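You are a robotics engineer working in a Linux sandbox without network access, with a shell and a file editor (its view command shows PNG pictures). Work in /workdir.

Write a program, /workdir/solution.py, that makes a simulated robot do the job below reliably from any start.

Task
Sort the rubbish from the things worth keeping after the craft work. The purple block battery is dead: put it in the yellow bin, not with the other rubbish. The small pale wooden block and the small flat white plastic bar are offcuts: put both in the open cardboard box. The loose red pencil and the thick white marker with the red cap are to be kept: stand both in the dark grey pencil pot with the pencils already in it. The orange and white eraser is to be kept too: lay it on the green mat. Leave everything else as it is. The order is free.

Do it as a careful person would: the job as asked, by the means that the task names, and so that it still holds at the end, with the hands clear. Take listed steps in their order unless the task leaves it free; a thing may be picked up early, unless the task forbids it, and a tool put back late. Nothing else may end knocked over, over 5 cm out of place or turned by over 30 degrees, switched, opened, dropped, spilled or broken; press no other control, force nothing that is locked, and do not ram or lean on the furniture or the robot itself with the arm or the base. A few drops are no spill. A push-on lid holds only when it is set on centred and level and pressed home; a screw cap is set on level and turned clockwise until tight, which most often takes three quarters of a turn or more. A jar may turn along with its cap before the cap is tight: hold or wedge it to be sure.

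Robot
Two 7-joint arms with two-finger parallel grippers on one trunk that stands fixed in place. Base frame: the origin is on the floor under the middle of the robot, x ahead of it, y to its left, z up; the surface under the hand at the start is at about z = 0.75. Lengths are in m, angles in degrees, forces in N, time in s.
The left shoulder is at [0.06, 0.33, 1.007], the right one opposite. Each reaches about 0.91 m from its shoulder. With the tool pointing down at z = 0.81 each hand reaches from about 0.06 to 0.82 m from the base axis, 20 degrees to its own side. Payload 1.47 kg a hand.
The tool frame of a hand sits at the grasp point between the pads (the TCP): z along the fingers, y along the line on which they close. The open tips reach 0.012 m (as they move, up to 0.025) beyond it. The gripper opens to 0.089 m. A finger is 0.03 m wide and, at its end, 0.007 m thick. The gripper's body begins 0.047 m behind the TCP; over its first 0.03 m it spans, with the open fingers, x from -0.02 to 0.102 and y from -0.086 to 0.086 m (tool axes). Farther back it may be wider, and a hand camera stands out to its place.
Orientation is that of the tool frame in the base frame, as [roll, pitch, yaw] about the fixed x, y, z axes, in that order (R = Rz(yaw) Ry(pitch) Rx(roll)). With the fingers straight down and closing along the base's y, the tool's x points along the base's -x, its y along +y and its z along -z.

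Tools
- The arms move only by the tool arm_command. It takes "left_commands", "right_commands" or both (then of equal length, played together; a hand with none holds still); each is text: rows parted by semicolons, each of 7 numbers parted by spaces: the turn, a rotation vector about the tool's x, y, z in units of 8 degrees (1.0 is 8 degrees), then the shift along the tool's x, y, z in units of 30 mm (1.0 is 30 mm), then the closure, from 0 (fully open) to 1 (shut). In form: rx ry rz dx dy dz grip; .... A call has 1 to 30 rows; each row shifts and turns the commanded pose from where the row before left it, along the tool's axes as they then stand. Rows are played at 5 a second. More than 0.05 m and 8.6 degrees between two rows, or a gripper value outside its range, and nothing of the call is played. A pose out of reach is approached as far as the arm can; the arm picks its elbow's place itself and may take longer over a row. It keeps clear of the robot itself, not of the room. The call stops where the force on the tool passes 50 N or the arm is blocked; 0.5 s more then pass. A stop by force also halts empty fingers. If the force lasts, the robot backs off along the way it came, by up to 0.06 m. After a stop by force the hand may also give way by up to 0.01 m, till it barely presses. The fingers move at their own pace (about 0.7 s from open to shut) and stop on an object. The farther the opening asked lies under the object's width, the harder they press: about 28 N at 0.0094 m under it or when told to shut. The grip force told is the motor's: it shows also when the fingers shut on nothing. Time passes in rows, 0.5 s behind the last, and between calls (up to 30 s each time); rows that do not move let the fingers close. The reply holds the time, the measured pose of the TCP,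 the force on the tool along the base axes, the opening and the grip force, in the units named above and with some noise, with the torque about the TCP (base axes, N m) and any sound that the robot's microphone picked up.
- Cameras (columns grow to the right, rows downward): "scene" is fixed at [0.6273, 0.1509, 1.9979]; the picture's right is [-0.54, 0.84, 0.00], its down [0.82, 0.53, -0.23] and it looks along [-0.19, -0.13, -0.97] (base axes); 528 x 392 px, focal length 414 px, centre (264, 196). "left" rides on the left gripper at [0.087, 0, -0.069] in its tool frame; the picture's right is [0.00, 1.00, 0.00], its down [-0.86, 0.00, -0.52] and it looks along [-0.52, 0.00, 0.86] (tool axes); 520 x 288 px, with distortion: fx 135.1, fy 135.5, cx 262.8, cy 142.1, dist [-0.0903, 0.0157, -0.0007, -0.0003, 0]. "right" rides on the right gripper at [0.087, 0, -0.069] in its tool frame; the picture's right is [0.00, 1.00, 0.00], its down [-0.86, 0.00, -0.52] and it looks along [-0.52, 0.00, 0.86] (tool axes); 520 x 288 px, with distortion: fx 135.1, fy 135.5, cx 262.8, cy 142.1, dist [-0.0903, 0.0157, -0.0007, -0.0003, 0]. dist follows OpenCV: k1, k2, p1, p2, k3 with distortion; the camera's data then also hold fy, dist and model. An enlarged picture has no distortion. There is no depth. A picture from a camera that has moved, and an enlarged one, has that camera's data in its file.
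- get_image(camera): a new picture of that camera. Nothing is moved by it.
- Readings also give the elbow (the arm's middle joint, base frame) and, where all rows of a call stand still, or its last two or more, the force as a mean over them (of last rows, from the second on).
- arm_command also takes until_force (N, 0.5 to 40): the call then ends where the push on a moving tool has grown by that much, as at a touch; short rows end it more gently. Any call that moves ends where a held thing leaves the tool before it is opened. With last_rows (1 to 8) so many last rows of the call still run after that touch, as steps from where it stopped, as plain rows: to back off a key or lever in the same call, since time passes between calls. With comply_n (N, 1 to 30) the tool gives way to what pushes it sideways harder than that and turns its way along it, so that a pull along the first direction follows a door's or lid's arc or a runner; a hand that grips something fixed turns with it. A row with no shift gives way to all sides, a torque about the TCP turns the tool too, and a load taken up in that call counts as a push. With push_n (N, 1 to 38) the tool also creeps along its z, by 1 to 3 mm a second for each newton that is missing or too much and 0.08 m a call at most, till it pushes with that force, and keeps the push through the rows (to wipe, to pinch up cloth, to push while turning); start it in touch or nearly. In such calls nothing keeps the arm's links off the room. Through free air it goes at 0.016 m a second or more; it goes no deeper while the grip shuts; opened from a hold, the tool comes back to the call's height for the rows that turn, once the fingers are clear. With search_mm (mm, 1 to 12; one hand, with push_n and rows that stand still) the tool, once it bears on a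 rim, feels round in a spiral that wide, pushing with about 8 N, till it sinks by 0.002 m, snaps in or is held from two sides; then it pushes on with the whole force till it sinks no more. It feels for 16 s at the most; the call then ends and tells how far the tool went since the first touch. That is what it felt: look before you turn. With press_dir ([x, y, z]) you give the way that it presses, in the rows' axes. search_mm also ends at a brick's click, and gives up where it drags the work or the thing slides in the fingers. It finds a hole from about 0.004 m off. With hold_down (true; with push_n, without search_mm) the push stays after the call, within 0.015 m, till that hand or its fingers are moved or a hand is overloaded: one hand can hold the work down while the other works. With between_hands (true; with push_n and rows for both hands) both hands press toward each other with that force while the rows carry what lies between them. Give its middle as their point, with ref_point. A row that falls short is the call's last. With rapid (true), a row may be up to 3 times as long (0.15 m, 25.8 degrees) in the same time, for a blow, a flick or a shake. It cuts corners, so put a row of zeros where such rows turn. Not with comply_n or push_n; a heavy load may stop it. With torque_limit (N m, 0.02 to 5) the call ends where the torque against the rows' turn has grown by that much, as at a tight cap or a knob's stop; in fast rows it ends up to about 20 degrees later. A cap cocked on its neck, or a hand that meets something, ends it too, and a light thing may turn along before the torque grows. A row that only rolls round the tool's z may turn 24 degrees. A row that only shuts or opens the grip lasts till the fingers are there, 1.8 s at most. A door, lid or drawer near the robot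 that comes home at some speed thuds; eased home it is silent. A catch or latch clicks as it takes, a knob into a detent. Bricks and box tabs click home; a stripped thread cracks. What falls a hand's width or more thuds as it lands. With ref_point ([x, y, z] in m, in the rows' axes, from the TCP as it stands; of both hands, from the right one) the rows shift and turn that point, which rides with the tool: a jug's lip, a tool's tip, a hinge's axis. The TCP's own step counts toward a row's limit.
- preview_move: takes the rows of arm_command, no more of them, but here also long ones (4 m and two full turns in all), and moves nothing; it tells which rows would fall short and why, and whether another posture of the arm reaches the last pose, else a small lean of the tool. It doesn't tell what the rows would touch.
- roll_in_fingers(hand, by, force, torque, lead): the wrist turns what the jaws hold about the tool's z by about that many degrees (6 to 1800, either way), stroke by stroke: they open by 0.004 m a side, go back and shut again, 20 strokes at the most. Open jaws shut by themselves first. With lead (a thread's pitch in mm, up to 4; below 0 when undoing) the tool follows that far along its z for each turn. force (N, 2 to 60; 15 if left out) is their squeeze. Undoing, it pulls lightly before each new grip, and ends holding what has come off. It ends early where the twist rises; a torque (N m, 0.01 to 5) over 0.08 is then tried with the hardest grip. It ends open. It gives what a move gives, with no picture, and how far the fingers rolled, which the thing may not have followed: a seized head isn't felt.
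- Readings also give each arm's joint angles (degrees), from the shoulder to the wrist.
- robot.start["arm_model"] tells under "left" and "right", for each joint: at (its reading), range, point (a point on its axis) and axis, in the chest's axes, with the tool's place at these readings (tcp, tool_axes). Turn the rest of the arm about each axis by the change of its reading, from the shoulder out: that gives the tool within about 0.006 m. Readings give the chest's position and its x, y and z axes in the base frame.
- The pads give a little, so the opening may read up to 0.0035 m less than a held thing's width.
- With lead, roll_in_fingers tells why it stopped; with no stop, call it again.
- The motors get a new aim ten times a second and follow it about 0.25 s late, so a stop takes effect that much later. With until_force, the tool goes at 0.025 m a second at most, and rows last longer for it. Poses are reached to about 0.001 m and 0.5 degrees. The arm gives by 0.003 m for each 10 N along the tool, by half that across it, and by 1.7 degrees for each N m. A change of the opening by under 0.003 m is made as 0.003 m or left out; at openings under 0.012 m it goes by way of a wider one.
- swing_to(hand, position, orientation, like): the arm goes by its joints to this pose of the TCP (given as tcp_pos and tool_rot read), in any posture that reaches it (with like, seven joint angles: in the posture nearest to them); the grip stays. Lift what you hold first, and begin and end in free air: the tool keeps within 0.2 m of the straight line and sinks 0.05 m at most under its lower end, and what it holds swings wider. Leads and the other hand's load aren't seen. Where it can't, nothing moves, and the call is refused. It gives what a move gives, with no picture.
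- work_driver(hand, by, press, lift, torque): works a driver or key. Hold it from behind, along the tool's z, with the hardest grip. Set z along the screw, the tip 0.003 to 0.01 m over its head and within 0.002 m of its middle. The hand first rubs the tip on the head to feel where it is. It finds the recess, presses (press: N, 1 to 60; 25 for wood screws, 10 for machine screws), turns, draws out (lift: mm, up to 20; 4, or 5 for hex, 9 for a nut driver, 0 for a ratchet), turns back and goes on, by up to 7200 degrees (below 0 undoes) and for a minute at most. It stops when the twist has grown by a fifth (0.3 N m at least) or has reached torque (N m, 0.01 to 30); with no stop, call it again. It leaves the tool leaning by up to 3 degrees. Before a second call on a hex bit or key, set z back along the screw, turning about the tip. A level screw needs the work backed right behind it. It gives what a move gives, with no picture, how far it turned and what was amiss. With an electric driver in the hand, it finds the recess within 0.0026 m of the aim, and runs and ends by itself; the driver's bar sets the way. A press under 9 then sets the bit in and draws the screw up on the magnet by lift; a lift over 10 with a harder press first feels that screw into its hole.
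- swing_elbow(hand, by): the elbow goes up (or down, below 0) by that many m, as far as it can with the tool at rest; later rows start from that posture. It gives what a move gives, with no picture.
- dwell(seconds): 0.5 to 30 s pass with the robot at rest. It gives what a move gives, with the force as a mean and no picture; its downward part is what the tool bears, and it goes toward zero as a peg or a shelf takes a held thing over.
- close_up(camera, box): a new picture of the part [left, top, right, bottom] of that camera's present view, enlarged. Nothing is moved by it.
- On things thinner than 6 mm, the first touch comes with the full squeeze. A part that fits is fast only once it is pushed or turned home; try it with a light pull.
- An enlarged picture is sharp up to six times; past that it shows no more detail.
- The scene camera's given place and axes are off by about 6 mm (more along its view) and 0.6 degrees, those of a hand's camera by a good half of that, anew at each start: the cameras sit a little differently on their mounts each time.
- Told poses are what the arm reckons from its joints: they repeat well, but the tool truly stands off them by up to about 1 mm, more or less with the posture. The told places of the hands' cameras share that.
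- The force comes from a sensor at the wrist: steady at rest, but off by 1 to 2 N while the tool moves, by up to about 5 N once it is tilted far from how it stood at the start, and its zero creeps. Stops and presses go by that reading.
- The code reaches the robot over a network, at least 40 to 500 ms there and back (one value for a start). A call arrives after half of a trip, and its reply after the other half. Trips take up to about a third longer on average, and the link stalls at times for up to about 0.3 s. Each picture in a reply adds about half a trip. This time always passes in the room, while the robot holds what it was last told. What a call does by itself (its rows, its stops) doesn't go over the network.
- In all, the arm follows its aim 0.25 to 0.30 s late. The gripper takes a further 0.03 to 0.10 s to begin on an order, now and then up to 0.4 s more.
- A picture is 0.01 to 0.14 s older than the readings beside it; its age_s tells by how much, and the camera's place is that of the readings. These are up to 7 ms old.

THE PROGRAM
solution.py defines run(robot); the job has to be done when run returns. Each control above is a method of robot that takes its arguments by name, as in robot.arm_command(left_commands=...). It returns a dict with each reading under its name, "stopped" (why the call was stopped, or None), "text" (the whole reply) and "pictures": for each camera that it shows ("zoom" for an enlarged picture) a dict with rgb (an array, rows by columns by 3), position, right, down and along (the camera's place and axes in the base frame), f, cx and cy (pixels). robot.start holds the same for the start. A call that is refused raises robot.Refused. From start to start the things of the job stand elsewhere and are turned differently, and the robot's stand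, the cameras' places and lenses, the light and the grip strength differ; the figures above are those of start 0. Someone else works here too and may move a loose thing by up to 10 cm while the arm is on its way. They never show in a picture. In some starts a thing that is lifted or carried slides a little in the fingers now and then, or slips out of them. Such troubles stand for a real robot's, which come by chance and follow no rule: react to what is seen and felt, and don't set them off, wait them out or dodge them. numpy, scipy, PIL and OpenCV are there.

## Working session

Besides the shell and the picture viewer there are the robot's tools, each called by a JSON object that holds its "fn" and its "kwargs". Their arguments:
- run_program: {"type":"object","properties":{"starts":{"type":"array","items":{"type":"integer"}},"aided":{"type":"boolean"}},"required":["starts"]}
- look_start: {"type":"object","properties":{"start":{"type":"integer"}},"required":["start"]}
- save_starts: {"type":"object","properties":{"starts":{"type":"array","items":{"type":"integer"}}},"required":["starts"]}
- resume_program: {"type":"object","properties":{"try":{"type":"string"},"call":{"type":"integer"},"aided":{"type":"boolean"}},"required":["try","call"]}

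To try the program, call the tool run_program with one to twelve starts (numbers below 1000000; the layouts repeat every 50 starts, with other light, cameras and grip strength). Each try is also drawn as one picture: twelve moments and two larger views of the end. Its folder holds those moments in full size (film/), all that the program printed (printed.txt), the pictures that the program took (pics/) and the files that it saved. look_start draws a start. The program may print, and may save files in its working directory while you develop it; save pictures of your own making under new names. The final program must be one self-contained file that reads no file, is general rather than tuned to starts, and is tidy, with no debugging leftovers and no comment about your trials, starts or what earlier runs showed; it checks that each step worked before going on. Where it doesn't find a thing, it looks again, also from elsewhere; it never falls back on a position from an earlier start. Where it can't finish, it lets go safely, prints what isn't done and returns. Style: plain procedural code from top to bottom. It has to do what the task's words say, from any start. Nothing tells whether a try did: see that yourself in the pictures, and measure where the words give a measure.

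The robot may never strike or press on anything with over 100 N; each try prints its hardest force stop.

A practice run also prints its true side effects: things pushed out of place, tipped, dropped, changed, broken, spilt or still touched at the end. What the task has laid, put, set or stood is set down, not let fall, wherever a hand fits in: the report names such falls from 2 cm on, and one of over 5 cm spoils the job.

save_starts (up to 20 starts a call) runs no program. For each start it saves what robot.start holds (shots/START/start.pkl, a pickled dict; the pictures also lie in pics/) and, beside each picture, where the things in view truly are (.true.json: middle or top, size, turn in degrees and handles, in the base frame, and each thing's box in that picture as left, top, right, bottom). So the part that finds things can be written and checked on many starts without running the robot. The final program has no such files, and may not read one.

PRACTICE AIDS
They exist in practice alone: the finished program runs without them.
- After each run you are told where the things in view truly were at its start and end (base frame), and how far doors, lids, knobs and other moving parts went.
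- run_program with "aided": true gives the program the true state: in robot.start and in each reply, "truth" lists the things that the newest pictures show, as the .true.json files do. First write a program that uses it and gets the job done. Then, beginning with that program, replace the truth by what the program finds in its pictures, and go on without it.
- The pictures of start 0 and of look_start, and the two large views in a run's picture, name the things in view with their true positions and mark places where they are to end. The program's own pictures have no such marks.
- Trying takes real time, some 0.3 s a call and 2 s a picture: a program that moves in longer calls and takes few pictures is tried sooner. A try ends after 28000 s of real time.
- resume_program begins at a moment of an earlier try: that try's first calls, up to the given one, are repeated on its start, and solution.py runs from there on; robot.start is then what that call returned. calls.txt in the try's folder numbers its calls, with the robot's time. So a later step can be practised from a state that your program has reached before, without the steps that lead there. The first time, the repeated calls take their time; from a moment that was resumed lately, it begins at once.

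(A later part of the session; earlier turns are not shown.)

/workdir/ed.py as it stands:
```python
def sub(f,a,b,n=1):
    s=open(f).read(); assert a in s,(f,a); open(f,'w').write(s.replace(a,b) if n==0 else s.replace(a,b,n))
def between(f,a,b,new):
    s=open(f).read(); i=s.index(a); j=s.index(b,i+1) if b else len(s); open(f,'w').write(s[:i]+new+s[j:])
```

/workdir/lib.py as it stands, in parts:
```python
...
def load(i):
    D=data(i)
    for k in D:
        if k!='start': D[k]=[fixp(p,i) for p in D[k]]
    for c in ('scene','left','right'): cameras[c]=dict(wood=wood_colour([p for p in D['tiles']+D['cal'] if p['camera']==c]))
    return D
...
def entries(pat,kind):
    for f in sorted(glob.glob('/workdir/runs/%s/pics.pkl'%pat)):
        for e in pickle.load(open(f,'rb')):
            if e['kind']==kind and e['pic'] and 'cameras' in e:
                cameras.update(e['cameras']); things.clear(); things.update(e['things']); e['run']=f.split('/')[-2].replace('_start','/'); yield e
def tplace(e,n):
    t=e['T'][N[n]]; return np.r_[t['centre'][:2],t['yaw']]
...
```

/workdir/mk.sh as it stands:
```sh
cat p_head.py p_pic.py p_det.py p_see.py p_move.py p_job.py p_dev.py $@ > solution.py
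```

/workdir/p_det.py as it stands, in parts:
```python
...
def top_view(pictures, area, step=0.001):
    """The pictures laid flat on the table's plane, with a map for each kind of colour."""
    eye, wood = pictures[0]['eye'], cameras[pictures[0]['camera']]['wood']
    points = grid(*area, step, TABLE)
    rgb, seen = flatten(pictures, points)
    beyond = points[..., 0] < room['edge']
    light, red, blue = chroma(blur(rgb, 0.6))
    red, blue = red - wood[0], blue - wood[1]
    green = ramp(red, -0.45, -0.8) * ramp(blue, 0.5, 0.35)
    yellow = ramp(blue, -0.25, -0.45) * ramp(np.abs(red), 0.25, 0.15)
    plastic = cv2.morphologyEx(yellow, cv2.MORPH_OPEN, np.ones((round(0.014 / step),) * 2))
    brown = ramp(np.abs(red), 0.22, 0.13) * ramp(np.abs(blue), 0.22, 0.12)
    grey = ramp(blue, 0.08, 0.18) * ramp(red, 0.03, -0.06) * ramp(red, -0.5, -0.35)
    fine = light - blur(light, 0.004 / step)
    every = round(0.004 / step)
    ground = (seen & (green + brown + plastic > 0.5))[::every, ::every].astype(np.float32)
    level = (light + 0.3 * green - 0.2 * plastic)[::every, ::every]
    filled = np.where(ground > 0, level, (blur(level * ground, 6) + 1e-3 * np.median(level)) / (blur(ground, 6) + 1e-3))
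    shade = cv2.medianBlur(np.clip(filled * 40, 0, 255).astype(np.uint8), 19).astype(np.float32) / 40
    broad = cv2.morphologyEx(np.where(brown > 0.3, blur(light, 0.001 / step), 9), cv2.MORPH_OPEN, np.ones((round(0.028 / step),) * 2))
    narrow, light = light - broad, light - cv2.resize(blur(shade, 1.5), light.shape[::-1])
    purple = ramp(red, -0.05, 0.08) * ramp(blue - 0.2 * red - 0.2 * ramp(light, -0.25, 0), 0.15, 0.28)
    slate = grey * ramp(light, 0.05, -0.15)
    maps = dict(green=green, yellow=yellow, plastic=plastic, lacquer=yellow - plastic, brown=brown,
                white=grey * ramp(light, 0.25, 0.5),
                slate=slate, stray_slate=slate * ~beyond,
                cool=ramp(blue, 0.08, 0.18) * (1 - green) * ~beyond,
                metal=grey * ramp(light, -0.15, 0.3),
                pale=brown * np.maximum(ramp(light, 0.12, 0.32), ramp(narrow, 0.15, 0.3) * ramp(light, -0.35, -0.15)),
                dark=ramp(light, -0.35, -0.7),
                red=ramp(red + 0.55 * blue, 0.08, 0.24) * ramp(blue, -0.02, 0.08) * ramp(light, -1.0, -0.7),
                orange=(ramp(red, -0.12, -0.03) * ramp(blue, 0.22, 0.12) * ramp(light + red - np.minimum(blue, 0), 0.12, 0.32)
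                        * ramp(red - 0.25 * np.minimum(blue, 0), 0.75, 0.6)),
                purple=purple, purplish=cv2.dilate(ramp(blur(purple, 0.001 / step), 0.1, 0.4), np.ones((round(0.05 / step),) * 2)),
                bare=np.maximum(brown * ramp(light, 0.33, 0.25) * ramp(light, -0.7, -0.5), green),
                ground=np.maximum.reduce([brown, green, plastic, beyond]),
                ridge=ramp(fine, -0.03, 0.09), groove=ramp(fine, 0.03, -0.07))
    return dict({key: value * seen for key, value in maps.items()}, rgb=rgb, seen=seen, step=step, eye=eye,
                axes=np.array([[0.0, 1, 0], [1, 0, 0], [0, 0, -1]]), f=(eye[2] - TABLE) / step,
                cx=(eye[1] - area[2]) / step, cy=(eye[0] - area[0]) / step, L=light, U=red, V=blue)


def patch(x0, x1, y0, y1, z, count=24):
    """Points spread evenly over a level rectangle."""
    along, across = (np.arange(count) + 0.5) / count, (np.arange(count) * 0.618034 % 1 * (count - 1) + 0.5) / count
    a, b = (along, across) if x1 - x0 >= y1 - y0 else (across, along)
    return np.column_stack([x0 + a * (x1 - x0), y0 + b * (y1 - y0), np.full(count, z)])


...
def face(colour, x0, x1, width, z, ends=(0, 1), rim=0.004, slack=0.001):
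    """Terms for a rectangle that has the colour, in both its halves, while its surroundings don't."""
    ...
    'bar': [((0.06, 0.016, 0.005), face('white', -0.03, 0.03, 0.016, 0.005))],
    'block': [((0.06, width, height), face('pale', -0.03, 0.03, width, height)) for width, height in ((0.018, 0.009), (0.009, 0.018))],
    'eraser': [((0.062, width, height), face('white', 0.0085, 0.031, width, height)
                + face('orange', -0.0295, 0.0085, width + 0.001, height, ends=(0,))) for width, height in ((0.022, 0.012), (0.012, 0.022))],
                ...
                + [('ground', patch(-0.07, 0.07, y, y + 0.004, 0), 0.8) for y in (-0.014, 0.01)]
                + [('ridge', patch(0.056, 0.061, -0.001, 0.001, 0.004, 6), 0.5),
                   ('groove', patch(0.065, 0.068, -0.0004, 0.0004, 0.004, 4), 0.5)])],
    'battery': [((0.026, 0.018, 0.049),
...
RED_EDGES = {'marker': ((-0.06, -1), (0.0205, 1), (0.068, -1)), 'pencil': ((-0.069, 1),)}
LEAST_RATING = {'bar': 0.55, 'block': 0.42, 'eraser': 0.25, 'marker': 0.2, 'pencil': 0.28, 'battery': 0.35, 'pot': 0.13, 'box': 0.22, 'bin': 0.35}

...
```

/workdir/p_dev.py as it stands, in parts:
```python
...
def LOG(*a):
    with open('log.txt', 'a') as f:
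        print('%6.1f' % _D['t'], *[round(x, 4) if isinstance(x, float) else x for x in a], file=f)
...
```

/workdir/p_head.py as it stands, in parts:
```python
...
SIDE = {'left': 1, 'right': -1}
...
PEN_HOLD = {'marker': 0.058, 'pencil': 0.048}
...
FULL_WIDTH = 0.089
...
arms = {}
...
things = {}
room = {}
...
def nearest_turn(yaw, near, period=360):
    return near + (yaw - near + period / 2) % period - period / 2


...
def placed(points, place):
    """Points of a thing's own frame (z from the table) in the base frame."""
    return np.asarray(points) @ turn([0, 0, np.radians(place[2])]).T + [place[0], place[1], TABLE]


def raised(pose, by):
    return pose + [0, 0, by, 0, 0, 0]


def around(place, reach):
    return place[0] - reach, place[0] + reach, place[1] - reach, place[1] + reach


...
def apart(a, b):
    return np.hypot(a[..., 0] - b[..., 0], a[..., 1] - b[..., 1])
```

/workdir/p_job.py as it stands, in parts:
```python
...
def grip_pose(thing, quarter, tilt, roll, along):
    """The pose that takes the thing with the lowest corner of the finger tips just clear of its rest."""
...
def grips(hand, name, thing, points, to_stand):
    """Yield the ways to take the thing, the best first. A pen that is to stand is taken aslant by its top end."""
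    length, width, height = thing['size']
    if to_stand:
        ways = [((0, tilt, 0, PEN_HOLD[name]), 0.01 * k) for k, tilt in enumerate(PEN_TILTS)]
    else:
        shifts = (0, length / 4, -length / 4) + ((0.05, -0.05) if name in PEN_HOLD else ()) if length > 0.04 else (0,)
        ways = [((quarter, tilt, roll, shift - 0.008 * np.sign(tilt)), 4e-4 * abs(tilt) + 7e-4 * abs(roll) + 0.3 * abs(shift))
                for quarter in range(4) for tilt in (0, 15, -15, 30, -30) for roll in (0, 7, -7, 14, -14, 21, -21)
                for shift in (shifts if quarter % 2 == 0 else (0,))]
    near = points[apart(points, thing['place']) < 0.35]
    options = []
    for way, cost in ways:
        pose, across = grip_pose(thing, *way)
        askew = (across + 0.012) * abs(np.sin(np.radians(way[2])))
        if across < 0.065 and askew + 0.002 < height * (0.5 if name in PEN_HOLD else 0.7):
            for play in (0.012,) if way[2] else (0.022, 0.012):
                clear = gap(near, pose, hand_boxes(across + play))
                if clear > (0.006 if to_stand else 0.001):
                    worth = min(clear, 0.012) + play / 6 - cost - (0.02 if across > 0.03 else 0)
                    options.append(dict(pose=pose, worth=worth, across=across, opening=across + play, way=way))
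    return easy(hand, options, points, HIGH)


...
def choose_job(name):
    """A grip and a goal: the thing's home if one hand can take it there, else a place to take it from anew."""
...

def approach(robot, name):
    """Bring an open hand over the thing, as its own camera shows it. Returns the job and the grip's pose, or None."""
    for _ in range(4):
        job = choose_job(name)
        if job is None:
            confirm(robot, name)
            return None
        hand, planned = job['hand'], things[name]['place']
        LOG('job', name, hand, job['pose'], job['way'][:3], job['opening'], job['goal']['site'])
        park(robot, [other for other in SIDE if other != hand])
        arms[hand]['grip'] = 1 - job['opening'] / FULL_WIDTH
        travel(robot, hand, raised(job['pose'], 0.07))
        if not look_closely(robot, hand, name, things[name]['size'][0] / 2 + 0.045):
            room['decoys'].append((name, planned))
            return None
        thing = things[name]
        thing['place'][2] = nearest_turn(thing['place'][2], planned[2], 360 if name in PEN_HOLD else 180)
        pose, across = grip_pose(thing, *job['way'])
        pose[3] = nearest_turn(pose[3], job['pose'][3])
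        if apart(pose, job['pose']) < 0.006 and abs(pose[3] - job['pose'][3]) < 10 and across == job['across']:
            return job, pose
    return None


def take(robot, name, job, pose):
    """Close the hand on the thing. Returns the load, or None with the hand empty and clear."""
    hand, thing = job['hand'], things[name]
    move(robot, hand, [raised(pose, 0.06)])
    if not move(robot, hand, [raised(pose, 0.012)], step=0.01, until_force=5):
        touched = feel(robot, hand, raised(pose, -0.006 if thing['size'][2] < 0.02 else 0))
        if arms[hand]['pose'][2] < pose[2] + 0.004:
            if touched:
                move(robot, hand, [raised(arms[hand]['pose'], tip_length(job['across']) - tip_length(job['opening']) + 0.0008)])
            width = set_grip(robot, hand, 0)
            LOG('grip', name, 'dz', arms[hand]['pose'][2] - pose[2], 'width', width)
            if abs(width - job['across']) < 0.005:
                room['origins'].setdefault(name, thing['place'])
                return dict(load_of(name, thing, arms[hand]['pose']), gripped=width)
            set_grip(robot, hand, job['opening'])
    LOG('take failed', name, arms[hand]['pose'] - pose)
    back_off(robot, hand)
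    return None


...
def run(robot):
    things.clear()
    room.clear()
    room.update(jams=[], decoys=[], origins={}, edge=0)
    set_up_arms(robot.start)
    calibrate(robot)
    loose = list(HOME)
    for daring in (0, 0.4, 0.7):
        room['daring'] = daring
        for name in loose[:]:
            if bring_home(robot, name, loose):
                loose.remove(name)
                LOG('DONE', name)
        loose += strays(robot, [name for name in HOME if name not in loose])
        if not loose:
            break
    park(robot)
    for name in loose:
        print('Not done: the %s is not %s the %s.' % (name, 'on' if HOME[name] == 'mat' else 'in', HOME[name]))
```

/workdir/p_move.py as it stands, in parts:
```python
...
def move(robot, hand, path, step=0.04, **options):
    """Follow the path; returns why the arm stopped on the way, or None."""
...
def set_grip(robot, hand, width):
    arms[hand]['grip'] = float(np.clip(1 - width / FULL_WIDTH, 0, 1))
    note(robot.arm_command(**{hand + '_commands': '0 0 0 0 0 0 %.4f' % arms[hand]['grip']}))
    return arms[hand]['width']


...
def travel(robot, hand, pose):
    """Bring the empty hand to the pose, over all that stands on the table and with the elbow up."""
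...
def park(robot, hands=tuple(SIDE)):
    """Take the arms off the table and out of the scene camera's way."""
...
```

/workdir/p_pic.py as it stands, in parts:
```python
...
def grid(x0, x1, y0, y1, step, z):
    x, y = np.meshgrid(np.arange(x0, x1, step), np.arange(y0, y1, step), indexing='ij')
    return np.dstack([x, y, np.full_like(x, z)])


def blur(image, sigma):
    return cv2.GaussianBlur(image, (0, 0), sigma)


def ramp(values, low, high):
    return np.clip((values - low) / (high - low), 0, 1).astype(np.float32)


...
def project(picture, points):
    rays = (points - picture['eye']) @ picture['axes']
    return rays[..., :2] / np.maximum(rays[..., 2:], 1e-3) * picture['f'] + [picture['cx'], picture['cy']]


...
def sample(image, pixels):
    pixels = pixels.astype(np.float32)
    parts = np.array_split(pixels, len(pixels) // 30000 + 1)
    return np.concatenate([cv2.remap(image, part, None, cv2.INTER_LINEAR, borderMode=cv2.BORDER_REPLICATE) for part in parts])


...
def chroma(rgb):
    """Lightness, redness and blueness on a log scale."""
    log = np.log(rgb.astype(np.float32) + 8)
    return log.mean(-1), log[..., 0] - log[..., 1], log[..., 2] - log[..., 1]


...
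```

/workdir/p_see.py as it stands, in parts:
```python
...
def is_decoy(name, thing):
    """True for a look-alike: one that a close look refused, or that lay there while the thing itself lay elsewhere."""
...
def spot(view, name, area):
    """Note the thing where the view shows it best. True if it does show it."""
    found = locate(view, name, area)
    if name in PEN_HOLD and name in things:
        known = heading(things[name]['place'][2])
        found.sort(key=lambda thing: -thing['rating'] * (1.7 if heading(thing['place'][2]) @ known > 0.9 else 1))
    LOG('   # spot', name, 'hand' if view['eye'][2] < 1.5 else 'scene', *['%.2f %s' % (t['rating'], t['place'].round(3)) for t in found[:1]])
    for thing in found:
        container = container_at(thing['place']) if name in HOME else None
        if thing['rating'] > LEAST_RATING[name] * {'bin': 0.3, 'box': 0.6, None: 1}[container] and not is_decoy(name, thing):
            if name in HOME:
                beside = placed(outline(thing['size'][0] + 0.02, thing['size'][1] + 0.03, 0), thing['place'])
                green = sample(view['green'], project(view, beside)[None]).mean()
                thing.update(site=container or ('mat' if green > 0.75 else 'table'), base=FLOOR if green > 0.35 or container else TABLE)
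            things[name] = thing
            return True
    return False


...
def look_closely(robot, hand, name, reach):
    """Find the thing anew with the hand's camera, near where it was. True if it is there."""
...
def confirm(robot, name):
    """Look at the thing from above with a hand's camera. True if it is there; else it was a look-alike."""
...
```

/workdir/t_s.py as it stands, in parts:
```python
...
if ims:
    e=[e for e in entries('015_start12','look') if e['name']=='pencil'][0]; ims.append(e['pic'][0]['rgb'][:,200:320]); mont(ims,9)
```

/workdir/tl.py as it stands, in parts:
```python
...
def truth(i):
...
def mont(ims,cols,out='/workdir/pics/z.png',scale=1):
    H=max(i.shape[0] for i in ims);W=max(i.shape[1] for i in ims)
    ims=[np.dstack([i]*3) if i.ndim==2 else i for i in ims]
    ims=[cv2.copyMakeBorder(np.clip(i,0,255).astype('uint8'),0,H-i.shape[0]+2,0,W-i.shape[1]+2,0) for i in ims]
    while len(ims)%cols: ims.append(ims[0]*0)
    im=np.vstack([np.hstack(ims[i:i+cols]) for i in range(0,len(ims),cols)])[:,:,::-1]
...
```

View /workdir/pics/z.png

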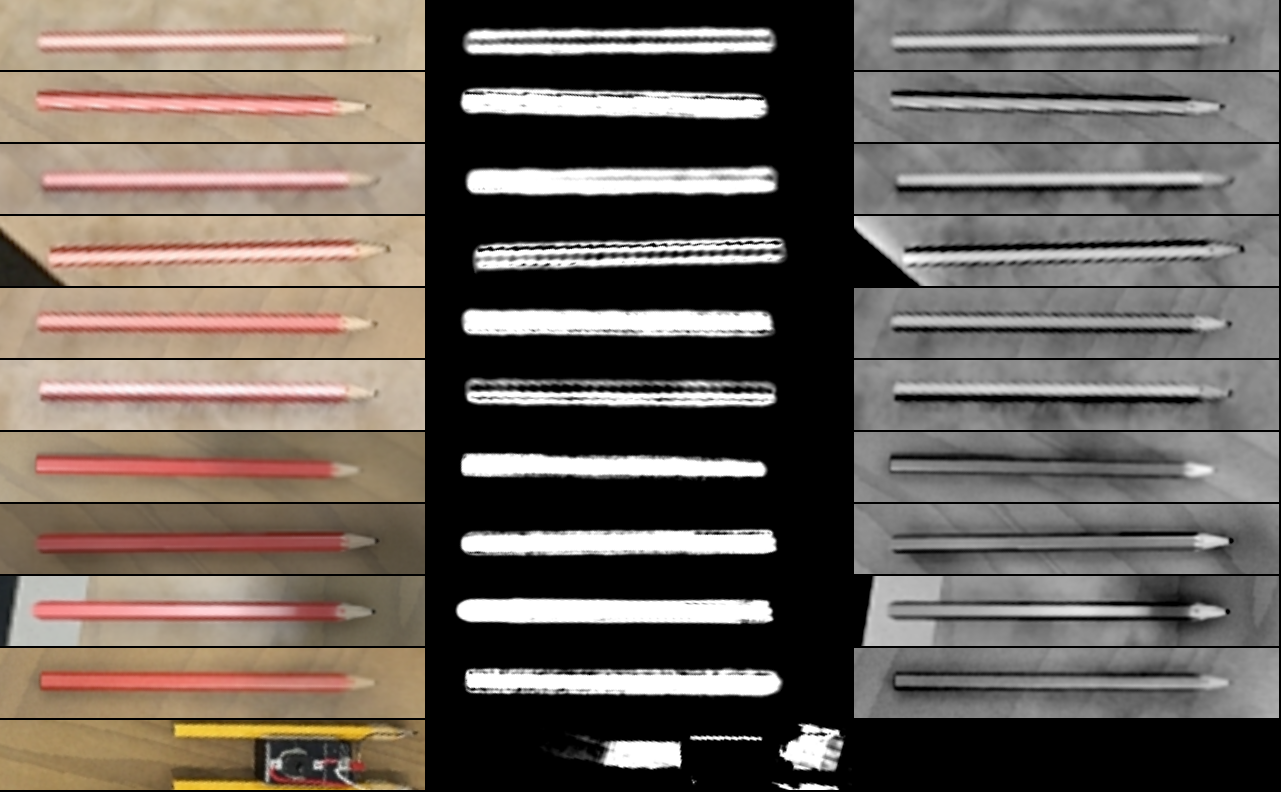

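```bash
cd /workdir && python - <<'E'
from ed import *
sub('p_det.py',"""red=ramp(red + 0.55 * blue, 0.08, 0.24) * ramp(blue, -0.02, 0.08) * ramp(light, -1.0, -0.7),""",
"""red=filtered(ramp(red + 0.55 * blue, 0.08, 0.24) * ramp(blue, -0.02, 0.08) * ramp(light, -1.0, -0.7), cv2.MORPH_CLOSE, 0.005),""")
sub('p_det.py',"""    light, red, blue = chroma(blur(rgb, 0.6))
""","""
    def filtered(image, how, size):
        return cv2.morphologyEx(image, how, np.ones((round(size / step / 2) * 2 + 1,) * 2))

    light, red, blue = chroma(blur(rgb, 0.6))
""")
sub('p_det.py',"cv2.morphologyEx(yellow, cv2.MORPH_OPEN, np.ones((round(0.014 / step),) * 2))","filtered(yellow, cv2.MORPH_OPEN, 0.014)")
sub('p_det.py',"cv2.morphologyEx(np.where(brown > 0.3, blur(light, 0.001 / step), 9), cv2.MORPH_OPEN, np.ones((round(0.028 / step),) * 2))","filtered(np.where(brown > 0.3, blur(light, 0.001 / step), 9), cv2.MORPH_OPEN, 0.028)")
sub('p_det.py',"cv2.dilate(ramp(blur(purple, 0.001 / step), 0.1, 0.4), np.ones((round(0.05 / step),) * 2))","filtered(ramp(blur(purple, 0.001 / step), 0.1, 0.4), cv2.MORPH_DILATE, 0.05)")
sub('p_det.py',"""face('pale', -0.03, 0.03, width, height)) for width""","""face('pale', -0.03, 0.03, width, height)
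               + [('lacquer', patch(-0.03, 0.03, y, y + 0.008, 0.004), -0.7) for y in (-0.02, 0.012)]) for width""")
sub('p_det.py',"""                + [('ridge', patch(0.056, 0.061, -0.001, 0.001, 0.004, 6), 0.5),
                   ('groove', patch(0.065, 0.068, -0.0004, 0.0004, 0.004, 4), 0.5)])],""",
"""                + [('peak', patch(0.056, 0.061, -0.001, 0.001, 0.004, 6), 0.5),
                   ('groove', patch(0.065, 0.068, -0.0004, 0.0004, 0.004, 4), 0.25)])],""")
sub('p_det.py',"""                ridge=ramp(fine, -0.03, 0.09),""","""                peak=ramp(filtered(light, cv2.MORPH_TOPHAT, 0.008), 0.04, 0.14),
                ridge=ramp(fine, -0.03, 0.09),""")
E
python t_all.py block pencil marker -v
```

```text
block S  23 true [0.89 0.9  0.94 0.97 0.98 0.98] far [0.46 0.43 0.41 0.4 ] S 016/16@448 [ 0.564 -0.588 80.307] err 2.5
     S 016/22@64 0.89 near 0.00  pal1.00 pal1.00 pal1.00 pal0.99 pal1.00 pal0.88 lac1.00 lac1.00
     S 015/13@64 0.90 near 0.00  pal0.96 pal0.99 pal1.00 pal0.94 pal1.00 pal1.00 lac1.00 lac1.00
block H  21 true [0.74 0.9  0.92 0.94 0.95 0.96] far [0.33 0.29 0.25 0.  ] H 016/16@479 [ 0.494 -0.103 80.058] err 4.1
     H 016/22@733 0.74 near 0.41  pal1.00 pal0.73 pal1.00 pal1.00 pal1.00 pal1.00 lac1.00 lac1.00
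     H 016/22@819 0.90 near 0.24  pal1.00 pal1.00 pal0.99 pal0.98 pal0.97 pal0.96 lac1.00 lac1.00
block H box 8 true [0.79 0.9  0.95 0.97 0.98 0.98] far [0.26 0.23 0.   0.  ] H 015/13@260 [ 0.274  0.541 27.556] err 3.0
     H 015/12@235 0.79 near 0.27  pal0.99 pal1.00 pal0.91 pal0.97 pal0.91 pal0.99 lac1.00 lac1.00
     H 015/13@260 0.90 near 0.27  pal1.00 pal1.00 pal1.00 pal0.98 pal0.91 pal1.00 lac1.00 lac1.00
pencil S  28 true [0.52 0.53 0.61 0.67 0.67 0.69] far [0.18 0.16 0.15 0.15] S 014/6@59 [  0.324   0.196 167.059] err 3.8
     S d0 0.52 near 0.25  red1.00 red1.00 red0.97 red0.95 red0.85 red0.75 gro0.96 gro0.97 pea0.99 gro0.97
     S 016/22@64 0.53 near 0.28  red0.89 red0.80 red0.99 red0.91 red0.99 red0.93 gro0.99 gro1.00 pea0.99 gro0.93
     S 016/16@63 0.77 near 0.68  red0.99 red1.00 red0.96 red0.95 red0.96 red0.91 gro1.00 gro0.99 pea1.00 gro0.99
pencil H  26 true [0.41 0.46 0.49 0.52 0.53 0.56] far [0.18 0.14 0.14 0.13] H 015/13@499 [ 0.366  0.099 40.319] err 2.9
     H d0 0.41 near 0.23  red1.00 red1.00 red0.98 red0.94 red0.71 red0.70 gro0.99 gro0.95 pea1.00 gro0.93
     H 016/18@911 0.46 near 0.22  red1.00 red0.99 red0.96 red0.95 red0.84 red0.65 gro1.00 gro1.00 pea0.98 gro0.94
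     H 015/5@455 0.60 near 0.60  red1.00 red1.00 red0.99 red0.97 red0.83 red0.84 gro0.94 gro0.97 pea1.00 gro0.97
marker S  32 true [0.53 0.57 0.58 0.6  0.61 0.61] far [0.03 0.03 0.03 0.03] S d9 [  0.785   0.449 166.727] err 3.3
     S 016/22@1204 0.53 near 0.00  red1.00 red1.00 red0.82 red0.76 red0.92 whi0.98 whi0.99 whi1.00 whi0.99 whi0.96 whi1.00
     S d0 0.57 near 0.00  red1.00 red1.00 red0.86 red0.79 red0.94 whi0.97 whi0.97 whi1.00 whi1.00 whi0.96 whi1.00
marker H  32 true [0.39 0.47 0.5  0.51 0.52 0.52] far [0. 0. 0. 0.] H 014/6@438 [ 0.289 -0.164 10.56 ] err 5.2
     H 014/6@438 0.39 near 0.19  red1.00 red1.00 red0.88 red0.93 red0.86 whi0.83 whi0.99 whi1.00 whi1.00 whi0.74 whi0.92
     H 016/22@1171 0.47 near 0.19  red1.00 red1.00 red0.88 red0.94 red0.82 whi0.93 whi1.00 whi1.00 whi1.00 whi0.81 whi0.92
```

```bash
cd /workdir && python t_all.py battery bar eraser pot box bin -v | cut -c1-190
```

```text
battery S  21 true [0.65 0.8  0.81 0.85 0.88 0.9 ] far [0.32 0.28 0.24 0.  ] S d27 [  0.779   0.397 103.803] err 3.7
     S d21 0.65 near 0.00  sla1.00 met1.00 met1.00 str1.00 str1.00 lac1.00 lac1.00 gro1.00 pur0.65
     S d2 0.80 near 0.00  sla0.95 met1.00 met1.00 str1.00 str1.00 lac1.00 lac1.00 gro1.00 pur0.84
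battery H  22 true [0.56 0.65 0.68 0.84 0.85 0.85] far [0 0 0 0] H d0 None err 1.8
     H 015/5@111 0.56 near 0.24  sla0.96 met0.66 met0.84 str1.00 str1.00 lac1.00 lac1.00 gro1.00 pur1.00
     H 016/16@115 0.65 near 0.20  sla0.92 met0.83 met0.83 str1.00 str1.00 lac1.00 lac1.00 gro1.00 pur1.00
battery H bin 9 true [0.09 0.1  0.17 0.17 0.25 0.35] far [0 0 0 0] H 014/6@129 None err 2.1
     H 015/13@146 0.09 near 0.03  sla0.24 met1.00 met0.99 str1.00 str1.00 lac0.93 lac0.98 gro0.63 pur0.65
     H 014/6@129 0.10 near 0.04  sla0.31 met1.00 met1.00 str1.00 str1.00 lac0.72 lac1.00 gro0.70 pur0.65
bar S  23 true [0.98 0.98 0.98 0.98 0.99 0.99] far [0.54 0.48 0.45 0.45] S 014/8@62 [ 0.739  0.431 81.926] err 6.6
     S d0 0.98 near 0.00  whi1.00 whi1.00 whi1.00 whi1.00 whi0.99 whi0.99
     S 015/13@64 0.98 near 0.00  whi1.00 whi1.00 whi0.99 whi0.99 whi1.00 whi0.99
bar H  20 true [0.84 0.98 0.98 0.99 1.   1.  ] far [0 0 0 0] H d0 None err 4.9
     H d0 0.84 near 0.00  whi1.00 whi1.00 whi1.00 whi0.99 whi0.92 whi0.92
     H d10 0.98 near 0.23  whi1.00 whi1.00 whi1.00 whi1.00 whi0.99 whi0.99
bar H box 10 true [0.97 0.98 1.   1.   1.   1.  ] far [0 0 0 0] H 014/6@308 None err 2.5
     H 016/18@326 0.97 near 0.25  whi1.00 whi1.00 whi0.99 whi1.00 whi0.99 whi0.98
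     H 016/18@336 0.98 near 0.26  whi1.00 whi1.00 whi1.00 whi1.00 whi0.99 whi0.99
eraser S  34 true [0.43 0.64 0.76 0.77 0.77 0.81] far [0.08 0.08 0.07 0.06] S 016/22@1052 [ 0.319  0.353 59.146] err 7.4
     S d14 0.43 near 0.00  whi0.97 whi0.97 whi1.00 whi1.00 whi0.99 whi1.00 ora0.66 ora0.70 ora1.00 ora1.00 ora1.00
     S d4 0.64 near 0.00  whi0.98 whi0.98 whi1.00 whi1.00 whi1.00 whi1.00 ora0.75 ora0.89 ora1.00 ora1.00 ora1.00
eraser H  34 true [0.16 0.5  0.67 0.87 0.88 0.9 ] far [0.07 0.06 0.02 0.01] H d14 [ 0.406 -0.248 94.948] err 3.8
     H d7 0.16 near 0.00  whi0.77 whi0.78 whi1.00 whi1.00 whi0.91 whi1.00 ora0.82 ora0.36 ora1.00 ora1.00 ora1.00
     H 015/12@259 0.50 near 0.00  whi0.91 whi0.57 whi1.00 whi1.00 whi1.00 whi1.00 ora0.96 ora1.00 ora1.00 ora1.00 ora1.00
pot S  24 true [0.37 0.38 0.4  0.41 0.41 0.42] far [0 0 0 0] S d0 None err 3.9
     S d0 0.37 near 0.20  dar0.75 rid0.67 gro0.70 gro1.00
     S d39 0.38 near 0.20  dar0.67 rid0.83 gro0.75 gro0.93
pot H  23 true [0.   0.15 0.15 0.18 0.18 0.18] far [0.18 0.16 0.16 0.14] H 014/8@859 [ 0.563  0.122 -0.097] err 5.4
     H 015/13@548 0.00 near 0.10  dar0.58 rid0.77 gro0.71 gro0.45
     H 016/22@1428 0.15 near 0.17  dar0.60 rid0.71 gro0.65 gro0.50
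     H 014/8@839 0.22 near 0.22  dar0.64 rid0.70 gro0.65 gro0.76
     H 014/8@859 0.26 near 0.26  dar0.71 rid0.73 gro0.64 gro0.78
     H 015/13@519 0.21 near 0.22  dar0.67 rid0.65 gro0.64 gro0.75
box S  21 true [0.32 0.48 0.49 0.5  0.56 0.56] far [0.35 0.29 0.2  0.15] S 015/12@63 [  0.402   0.236 178.   ] err 11.8
     S 016/16@63 0.32 near 0.72  
     S d39 0.48 near 0.00  
     S 016/16@63 0.32 near 0.72  
box H  17 true [0.16 0.19 0.29 0.31 0.31 0.39] far [0.18 0.   0.   0.  ] H 015/11@208 [  0.342   0.536 141.   ] err 10.6
     H 015/11@208 0.16 near 0.00  
     H 016/16@501 0.19 near 0.00  
bin S  21 true [0.62 0.63 0.63 0.65 0.66 0.66] far [0.57 0.55 0.   0.  ] S 015/11@59 [  0.321  -0.43  167.834] err 7.9
     S d7 0.62 near 0.51  
     S 015/5@60 0.63 near 0.00  
     S 015/13@64 0.68 near 0.59  
bin H  6 true [0.48 0.49 0.49 0.52 0.53 0.56] far [0.31 0.   0.   0.  ] H 015/12@127 [  0.432  -0.39  167.361] err 8.8
     H 015/11@116 0.48 near 0.36  
     H 014/8@128 0.49 near 0.35  
```

```bash
cd /workdir && cat > t_x.py <<'E'
from lib import *
out=[]
def show(V,p):
    g=project(V,placed(grid(-.045,.045,-.025,.025,.0003,.012).transpose(1,0,2),p))
    out.extend([sample(V['rgb'],g),sample(V['orange'],g)*255,sample(V['white'],g)*255,np.clip(sample(V['L'],g)*150+128,0,255)])
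    for x in (-0.022,0,0.02):
        c=project(V,placed(patch(x-.004,x+.004,-.006,.006,.012),p)[None]); print([sample(V[m],c).mean().round(2).item() for m in 'LUV'],end=' ')
    print()
for i,k in ((7,'eraser'),(14,'tiles'),(14,'eraser'),(4,'tiles')):
    D=load(i); t=truth(i)['eraser']; p=np.r_[t['centre'][:2],t['yaw']]; show(top_view(D[k],around(p,0.1),0.0007),p)
for e in entries('015_start12','look'):
    if int(e['t'])==259: p=tplace(e,'eraser'); show(top_view(e['pic'],around(p,0.1),0.0007),p)
mont(out,4)
E
python t_x.py
```

```text
[0.3199999928474426, -0.009999999776482582, 0.09000000357627869] [0.3400000035762787, -0.09000000357627869, 0.14000000059604645] [0.44999998807907104, -0.20999999344348907, 0.28999999165534973] 
[0.3499999940395355, -0.05999999865889549, 0.09000000357627869] [0.36000001430511475, -0.05999999865889549, 0.10000000149011612] [0.5099999904632568, -0.18000000715255737, 0.28999999165534973] 
[0.1599999964237213, 0.33000001311302185, -0.38999998569488525] [0.14000000059604645, 0.3499999940395355, -0.4399999976158142] [0.8299999833106995, -0.18000000715255737, 0.2800000011920929] 
[0.3400000035762787, -0.05000000074505806, 0.07999999821186066] [0.3499999940395355, -0.019999999552965164, 0.07000000029802322] [0.5400000214576721, -0.20000000298023224, 0.23999999463558197] 
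[0.3400000035762787, 0.25, -0.17000000178813934] [0.3400000035762787, 0.25999999046325684, -0.12999999523162842] [0.49000000953674316, -0.20000000298023224, 0.25999999046325684] 
```

View /workdir/pics/z.png

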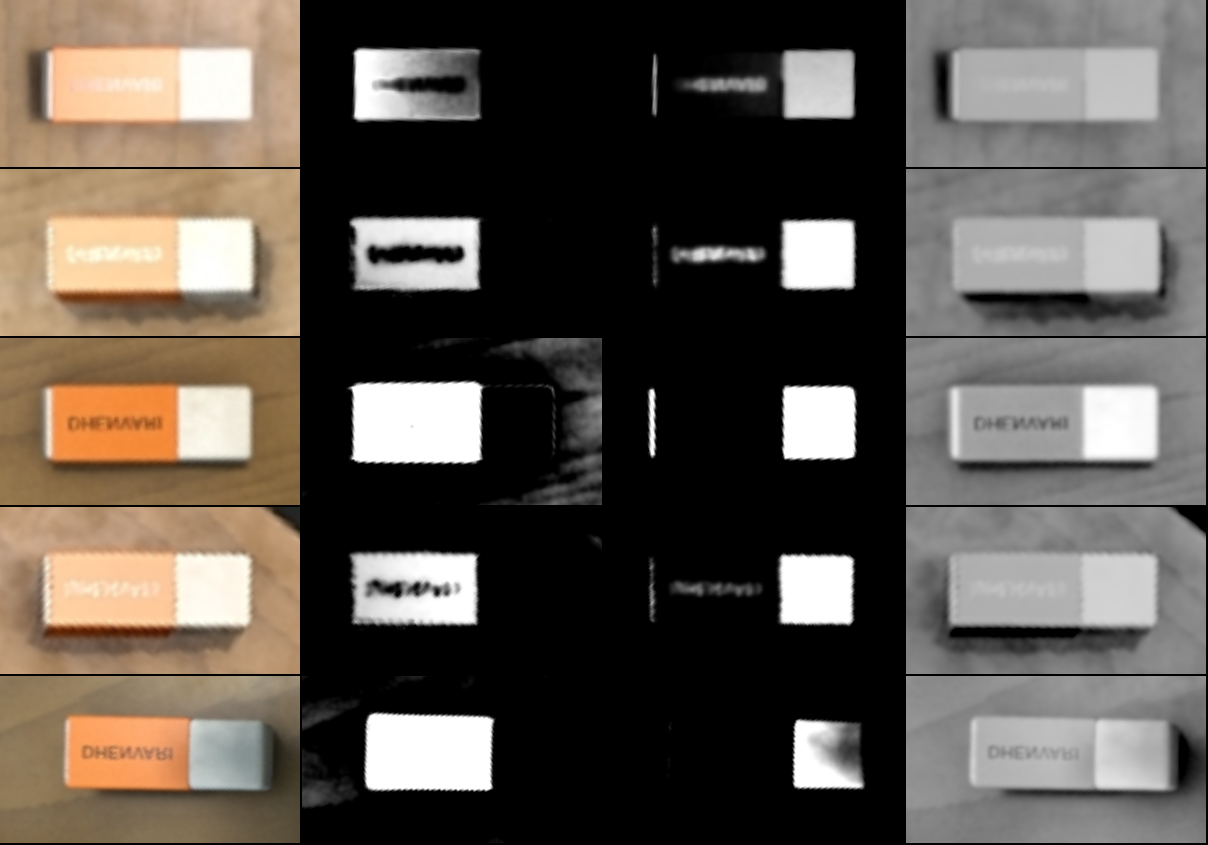

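```bash
cd /workdir && python - <<'E'
from ed import *
sub('p_det.py',"""                orange=(ramp(red, -0.12, -0.03) * ramp(blue, 0.22, 0.12) * ramp(light + red - np.minimum(blue, 0), 0.12, 0.32)
                        * ramp(red - 0.25 * np.minimum(blue, 0), 0.75, 0.6)),""",
"""                orange=filtered(ramp(red, -0.15, -0.08) * ramp(blue, 0.23, 0.15) * ramp(light + red - np.minimum(blue, 0), 0.12, 0.28)
                                * ramp(red - 0.25 * np.minimum(blue, 0), 0.75, 0.6), cv2.MORPH_CLOSE, 0.006),""")
sub('p_det.py',"white=grey * ramp(light, 0.25, 0.5),","white=grey * ramp(light, 0.22, 0.44),")
sub('p_det.py',"level = (light + 0.3 * green - 0.2 * plastic)","level = (light + 0.3 * green)")
E
python t_all.py battery bar eraser marker block pot -v | cut -c1-170
```

```text
battery S  21 true [0.65 0.8  0.81 0.85 0.88 0.9 ] far [0.32 0.28 0.24 0.  ] S d27 [  0.779   0.397 103.803] err 3.7
     S d21 0.65 near 0.00  sla1.00 met1.00 met1.00 str1.00 str1.00 lac1.00 lac1.00 gro1.00 pur0.65
     S d2 0.80 near 0.00  sla0.95 met1.00 met1.00 str1.00 str1.00 lac1.00 lac1.00 gro1.00 pur0.84
battery H  22 true [0.56 0.65 0.68 0.84 0.85 0.85] far [0 0 0 0] H d0 None err 1.8
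     H 015/5@111 0.56 near 0.24  sla0.96 met0.66 met0.84 str1.00 str1.00 lac1.00 lac1.00 gro1.00 pur1.00
     H 016/16@115 0.65 near 0.20  sla0.92 met0.83 met0.83 str1.00 str1.00 lac1.00 lac1.00 gro1.00 pur1.00
battery H bin 9 true [0.11 0.22 0.24 0.27 0.29 0.3 ] far [0 0 0 0] H 014/6@129 None err 2.1
     H 014/6@1047 0.11 near 0.03  sla0.41 met0.96 met0.69 str1.00 str1.00 lac0.79 lac0.95 gro0.81 pur0.65
     H 014/6@129 0.22 near 0.04  sla0.69 met1.00 met1.00 str1.00 str1.00 lac0.69 lac1.00 gro0.70 pur0.65
bar S  23 true [0.97 0.97 0.97 0.98 0.98 0.98] far [0.54 0.47 0.46 0.45] S 014/8@62 [ 0.739  0.431 81.867] err 6.6
     S 015/13@64 0.97 near 0.00  whi1.00 whi1.00 whi0.99 whi0.99 whi1.00 whi0.99
     S 014/6@59 0.97 near 0.00  whi1.00 whi1.00 whi1.00 whi0.99 whi0.99 whi0.99
bar H  20 true [0.81 0.97 0.97 0.99 1.   1.  ] far [0 0 0 0] H d0 None err 4.9
     H d0 0.81 near 0.00  whi1.00 whi1.00 whi0.99 whi0.99 whi0.90 whi0.91
     H d10 0.97 near 0.23  whi1.00 whi1.00 whi1.00 whi0.99 whi0.99 whi0.99
bar H box 10 true [0.95 0.97 1.   1.   1.   1.  ] far [0 0 0 0] H 014/6@308 None err 2.5
     H 016/18@326 0.95 near 0.24  whi1.00 whi1.00 whi0.99 whi1.00 whi0.98 whi0.98
     H 016/18@336 0.97 near 0.26  whi1.00 whi1.00 whi1.00 whi1.00 whi0.99 whi0.98
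eraser S  34 true [0.64 0.66 0.73 0.77 0.82 0.87] far [0.09 0.08 0.08 0.07] S 014/6@59 [ 0.277  0.083 54.319] err 7.5
     S d39 0.64 near 0.00  whi1.00 whi1.00 whi1.00 whi1.00 whi1.00 whi0.99 ora1.00 ora1.00 ora0.85 ora0.80 ora0.96
     S 016/16@63 0.66 near 0.00  whi0.97 whi1.00 whi1.00 whi1.00 whi1.00 whi0.98 ora1.00 ora1.00 ora0.90 ora0.81 ora0.95
eraser H  34 true [0.66 0.68 0.77 0.88 0.97 0.97] far [0.09 0.08 0.04 0.02] H d14 [ 0.407 -0.247 98.625] err 3.8
     H d7 0.66 near 0.00  whi0.98 whi0.98 whi1.00 whi1.00 whi0.86 whi1.00 ora0.99 ora0.80 ora1.00 ora1.00 ora1.00
     H 015/12@259 0.68 near 0.00  whi0.96 whi0.73 whi1.00 whi1.00 whi1.00 whi1.00 ora0.97 ora1.00 ora1.00 ora1.00 ora0.99
marker S  32 true [0.53 0.57 0.6  0.61 0.62 0.63] far [0.03 0.03 0.03 0.03] S d9 [  0.785   0.449 166.734] err 3.3
     S 016/22@1204 0.53 near 0.00  red1.00 red1.00 red0.82 red0.76 red0.92 whi0.97 whi0.99 whi1.00 whi1.00 whi0.95 whi1.00
     S d0 0.57 near 0.00  red1.00 red1.00 red0.86 red0.79 red0.94 whi0.97 whi0.97 whi1.00 whi1.00 whi0.96 whi1.00
marker H  32 true [0.4  0.47 0.5  0.51 0.52 0.53] far [0. 0. 0. 0.] H d39 [  0.464  -0.046 105.952] err 5.2
     H 014/6@438 0.40 near 0.19  red1.00 red1.00 red0.88 red0.93 red0.85 whi0.90 whi0.99 whi1.00 whi1.00 whi0.72 whi0.89
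     H 016/22@1171 0.47 near 0.19  red1.00 red1.00 red0.88 red0.94 red0.82 whi0.95 whi1.00 whi1.00 whi1.00 whi0.80 whi0.91
block S  23 true [0.89 0.9  0.94 0.97 0.98 0.98] far [0.46 0.43 0.41 0.4 ] S 016/16@448 [ 0.564 -0.588 80.298] err 2.5
     S 016/22@64 0.89 near 0.00  pal1.00 pal1.00 pal1.00 pal0.99 pal1.00 pal0.88 lac1.00 lac1.00
     S 015/13@64 0.90 near 0.00  pal0.96 pal0.99 pal1.00 pal0.94 pal1.00 pal1.00 lac1.00 lac1.00
block H  21 true [0.74 0.9  0.92 0.94 0.95 0.96] far [0.33 0.29 0.25 0.  ] H 016/16@479 [ 0.494 -0.103 80.058] err 4.1
     H 016/22@733 0.74 near 0.41  pal1.00 pal0.73 pal1.00 pal1.00 pal1.00 pal1.00 lac1.00 lac1.00
     H 016/22@819 0.90 near 0.24  pal1.00 pal1.00 pal0.99 pal0.98 pal0.97 pal0.96 lac1.00 lac1.00
block H box 8 true [0.79 0.9  0.95 0.97 0.98 0.98] far [0.26 0.23 0.   0.  ] H 015/13@260 [ 0.274  0.541 27.556] err 3.0
     H 015/12@235 0.79 near 0.27  pal0.99 pal1.00 pal0.91 pal0.97 pal0.91 pal0.99 lac1.00 lac1.00
     H 015/13@260 0.90 near 0.27  pal1.00 pal1.00 pal1.00 pal0.98 pal0.91 pal1.00 lac1.00 lac1.00
pot S  24 true [0.37 0.38 0.4  0.41 0.41 0.42] far [0 0 0 0] S d0 None err 3.9
     S d0 0.37 near 0.20  dar0.75 rid0.67 gro0.70 gro1.00
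     S d39 0.38 near 0.20  dar0.67 rid0.83 gro0.75 gro0.93
pot H  23 true [0.   0.15 0.15 0.18 0.18 0.19] far [0.18 0.16 0.16 0.14] H 014/8@859 [ 0.563  0.122 -0.097] err 5.4
     H 015/13@548 0.00 near 0.10  dar0.58 rid0.77 gro0.71 gro0.45
     H 015/13@530 0.15 near 0.14  dar0.68 rid0.67 gro0.68 gro0.47
     H 014/8@839 0.23 near 0.22  dar0.65 rid0.70 gro0.65 gro0.76
     H 014/8@859 0.26 near 0.26  dar0.71 rid0.73 gro0.64 gro0.78
     H 015/13@519 0.21 near 0.22  dar0.67 rid0.65 gro0.65 gro0.75
```

```bash
cd /workdir && python - <<'E'
from ed import *
sub('p_det.py',"{'bar': 0.55, 'block': 0.42, 'eraser': 0.25,","{'bar': 0.6, 'block': 0.5, 'eraser': 0.25,")
sub('p_see.py',"""        if thing['rating'] > LEAST_RATING[name] * {'bin': 0.3, 'box': 0.6, None: 1}[container] and not is_decoy(name, thing):""",
"""        if thing['rating'] > LEAST_RATING[name] * (0.3 if (name, container) == ('battery', 'bin') else 1) and not is_decoy(name, thing):""")
between('p_job.py',"def approach(robot, name):","def take(robot",'''def approach(robot, name):
    """Bring an open hand over the thing, as a hand's camera shows it. Returns the job and the grip's pose, or None."""
    confirmed = False
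    for _ in range(5):
        job = choose_job(name)
        if job is None:
            confirm(robot, name)
            return None
        hand, planned = job['hand'], things[name]['place']
        LOG('job', name, hand, job['pose'], job['way'][:3], job['opening'], job['goal']['site'])
        park(robot, [other for other in SIDE if other != hand])
        arms[hand]['grip'] = 1 - job['opening'] / FULL_WIDTH
        travel(robot, hand, raised(job['pose'], 0.07))
        if not look_closely(robot, hand, name, things[name]['size'][0] / 2 + 0.045) and not confirmed:
            confirmed = confirm(robot, name)
            if confirmed:
                continue
            return None
        thing = things[name]
        thing['place'][2] = nearest_turn(thing['place'][2], planned[2], 360 if name in PEN_HOLD else 180)
        pose, across = grip_pose(thing, *job['way'])
        pose[3] = nearest_turn(pose[3], job['pose'][3])
        if apart(pose, job['pose']) < 0.006 and abs(pose[3] - job['pose'][3]) < 10 and across == job['across']:
            return job, pose
    return None


''')
sub('p_job.py',"""    LOG('take failed', name, arms[hand]['pose'] - pose)
""","""    LOG('take failed', name, arms[hand]['pose'] - pose)
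    room['misses'].append(pose)
""")
sub('p_job.py',"""        askew = (across + 0.012)""","""        cost += 0.012 * sum(apart(pose, miss) < 0.015 and np.abs(nearest_turn(pose - miss, 0)[3:]).max() < 12 for miss in room['misses'])
        askew = (across + 0.012)""")
sub('p_job.py',"room.update(jams=[], decoys=[],","room.update(jams=[], misses=[], decoys=[],")
E
sed -n '/^def approach/,/^def holding/p' p_job.py | grep -n "^def"; cat ed.py
cat > p_drop.py <<'E'

_carry, _route = carry, low_route
_dropped = set()
def carry(robot, hand, load, end):
    global low_route
    n = load['name']
    variant = VARIANT.get(round(things['pot']['place'][1] * 20), 0)
    if n in _dropped or (n in PEN_HOLD and (end[4] > 0 or variant)) or (variant and n not in ('battery',)):
        return _carry(robot, hand, load, end)
    _dropped.add(n)
    over = (n, variant) in (('battery', 1), ('block', 0))
    if over:
        _carry(robot, hand, load, end + [0, 0, 0, 20, 10, 0])
    elif n == 'battery':
        s = arms[hand]['pose']; mid = s + [0.02, 0, 0.09, 0, 0, 30]
        move(robot, hand, [raised(s, 0.09), mid])
    else:
        def low_route(*a):
            r = _route(*a); return r[:max(2, len(r) // 3)]
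        _carry(robot, hand, load, end); low_route = _route
    LOG('TESTDROP failed', n, over)
    set_grip(robot, hand, 0.06); set_grip(robot, hand, 0)
    return False
VARIANT = {1: 0, 2: 1, 3: 2}
E
sh mk.sh p_drop.py && python -c "import solution"; python - <<'E'
import json,glob
for i in range(40):
    try: T=[t for t in json.load(open(f'/workdir/shots/{i}/pics/000_scene.true.json'))['things'] if t['name']=='pencil pot']
    except Exception as e: continue
    print(i,T[0]['centre'][:2] if T else None,end='; ')
E
```

```text
1:def approach(robot, name):
28:def take(robot, name, job, pose):
49:def holding(hand, load):
def sub(f,a,b,n=1):
    s=open(f).read(); assert a in s,(f,a); open(f,'w').write(s.replace(a,b) if n==0 else s.replace(a,b,n))
def between(f,a,b,new):
    s=open(f).read(); i=s.index(a); j=s.index(b,i+1) if b else len(s); open(f,'w').write(s[:i]+new+s[j:])
0 [0.53, 0.1]; 1 [0.48, 0.1]; 2 [0.53, 0.1]; 3 [0.53, 0.05]; 4 [0.58, 0.05]; 5 [0.53, 0.1]; 6 [0.53, 0.1]; 7 [0.58, 0.05]; 8 [0.53, 0.1]; 9 [0.58, 0.1]; 10 [0.53, 0.1]; 11 [0.48, 0.15]; 12 [0.53, 0.05]; 13 [0.48, 0.1]; 14 [0.53, 0.1]; 15 [0.48, 0.15]; 16 [0.53, 0.1]; 17 [0.53, 0.1]; 18 [0.53, 0.15]; 19 [0.53, 0.1]; 20 [0.48, 0.15]; 21 [0.48, 0.15]; 22 [0.53, 0.05]; 23 [0.58, 0.05]; 24 [0.53, 0.05]; 25 [0.53, 0.1]; 26 [0.48, 0.1]; 27 [0.48, 0.1]; 28 [0.58, 0.1]; 29 [0.58, 0.15]; 30 [0.58, 0.1]; 31 [0.58, 0.1]; 32 [0.48, 0.05]; 33 [0.53, 0.1]; 34 [0.48, 0.15]; 35 [0.48, 0.1]; 36 [0.53, 0.1]; 37 [0.53, 0.1]; 38 [0.53, 0.05]; 39 [0.53, 0.15]; 
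```

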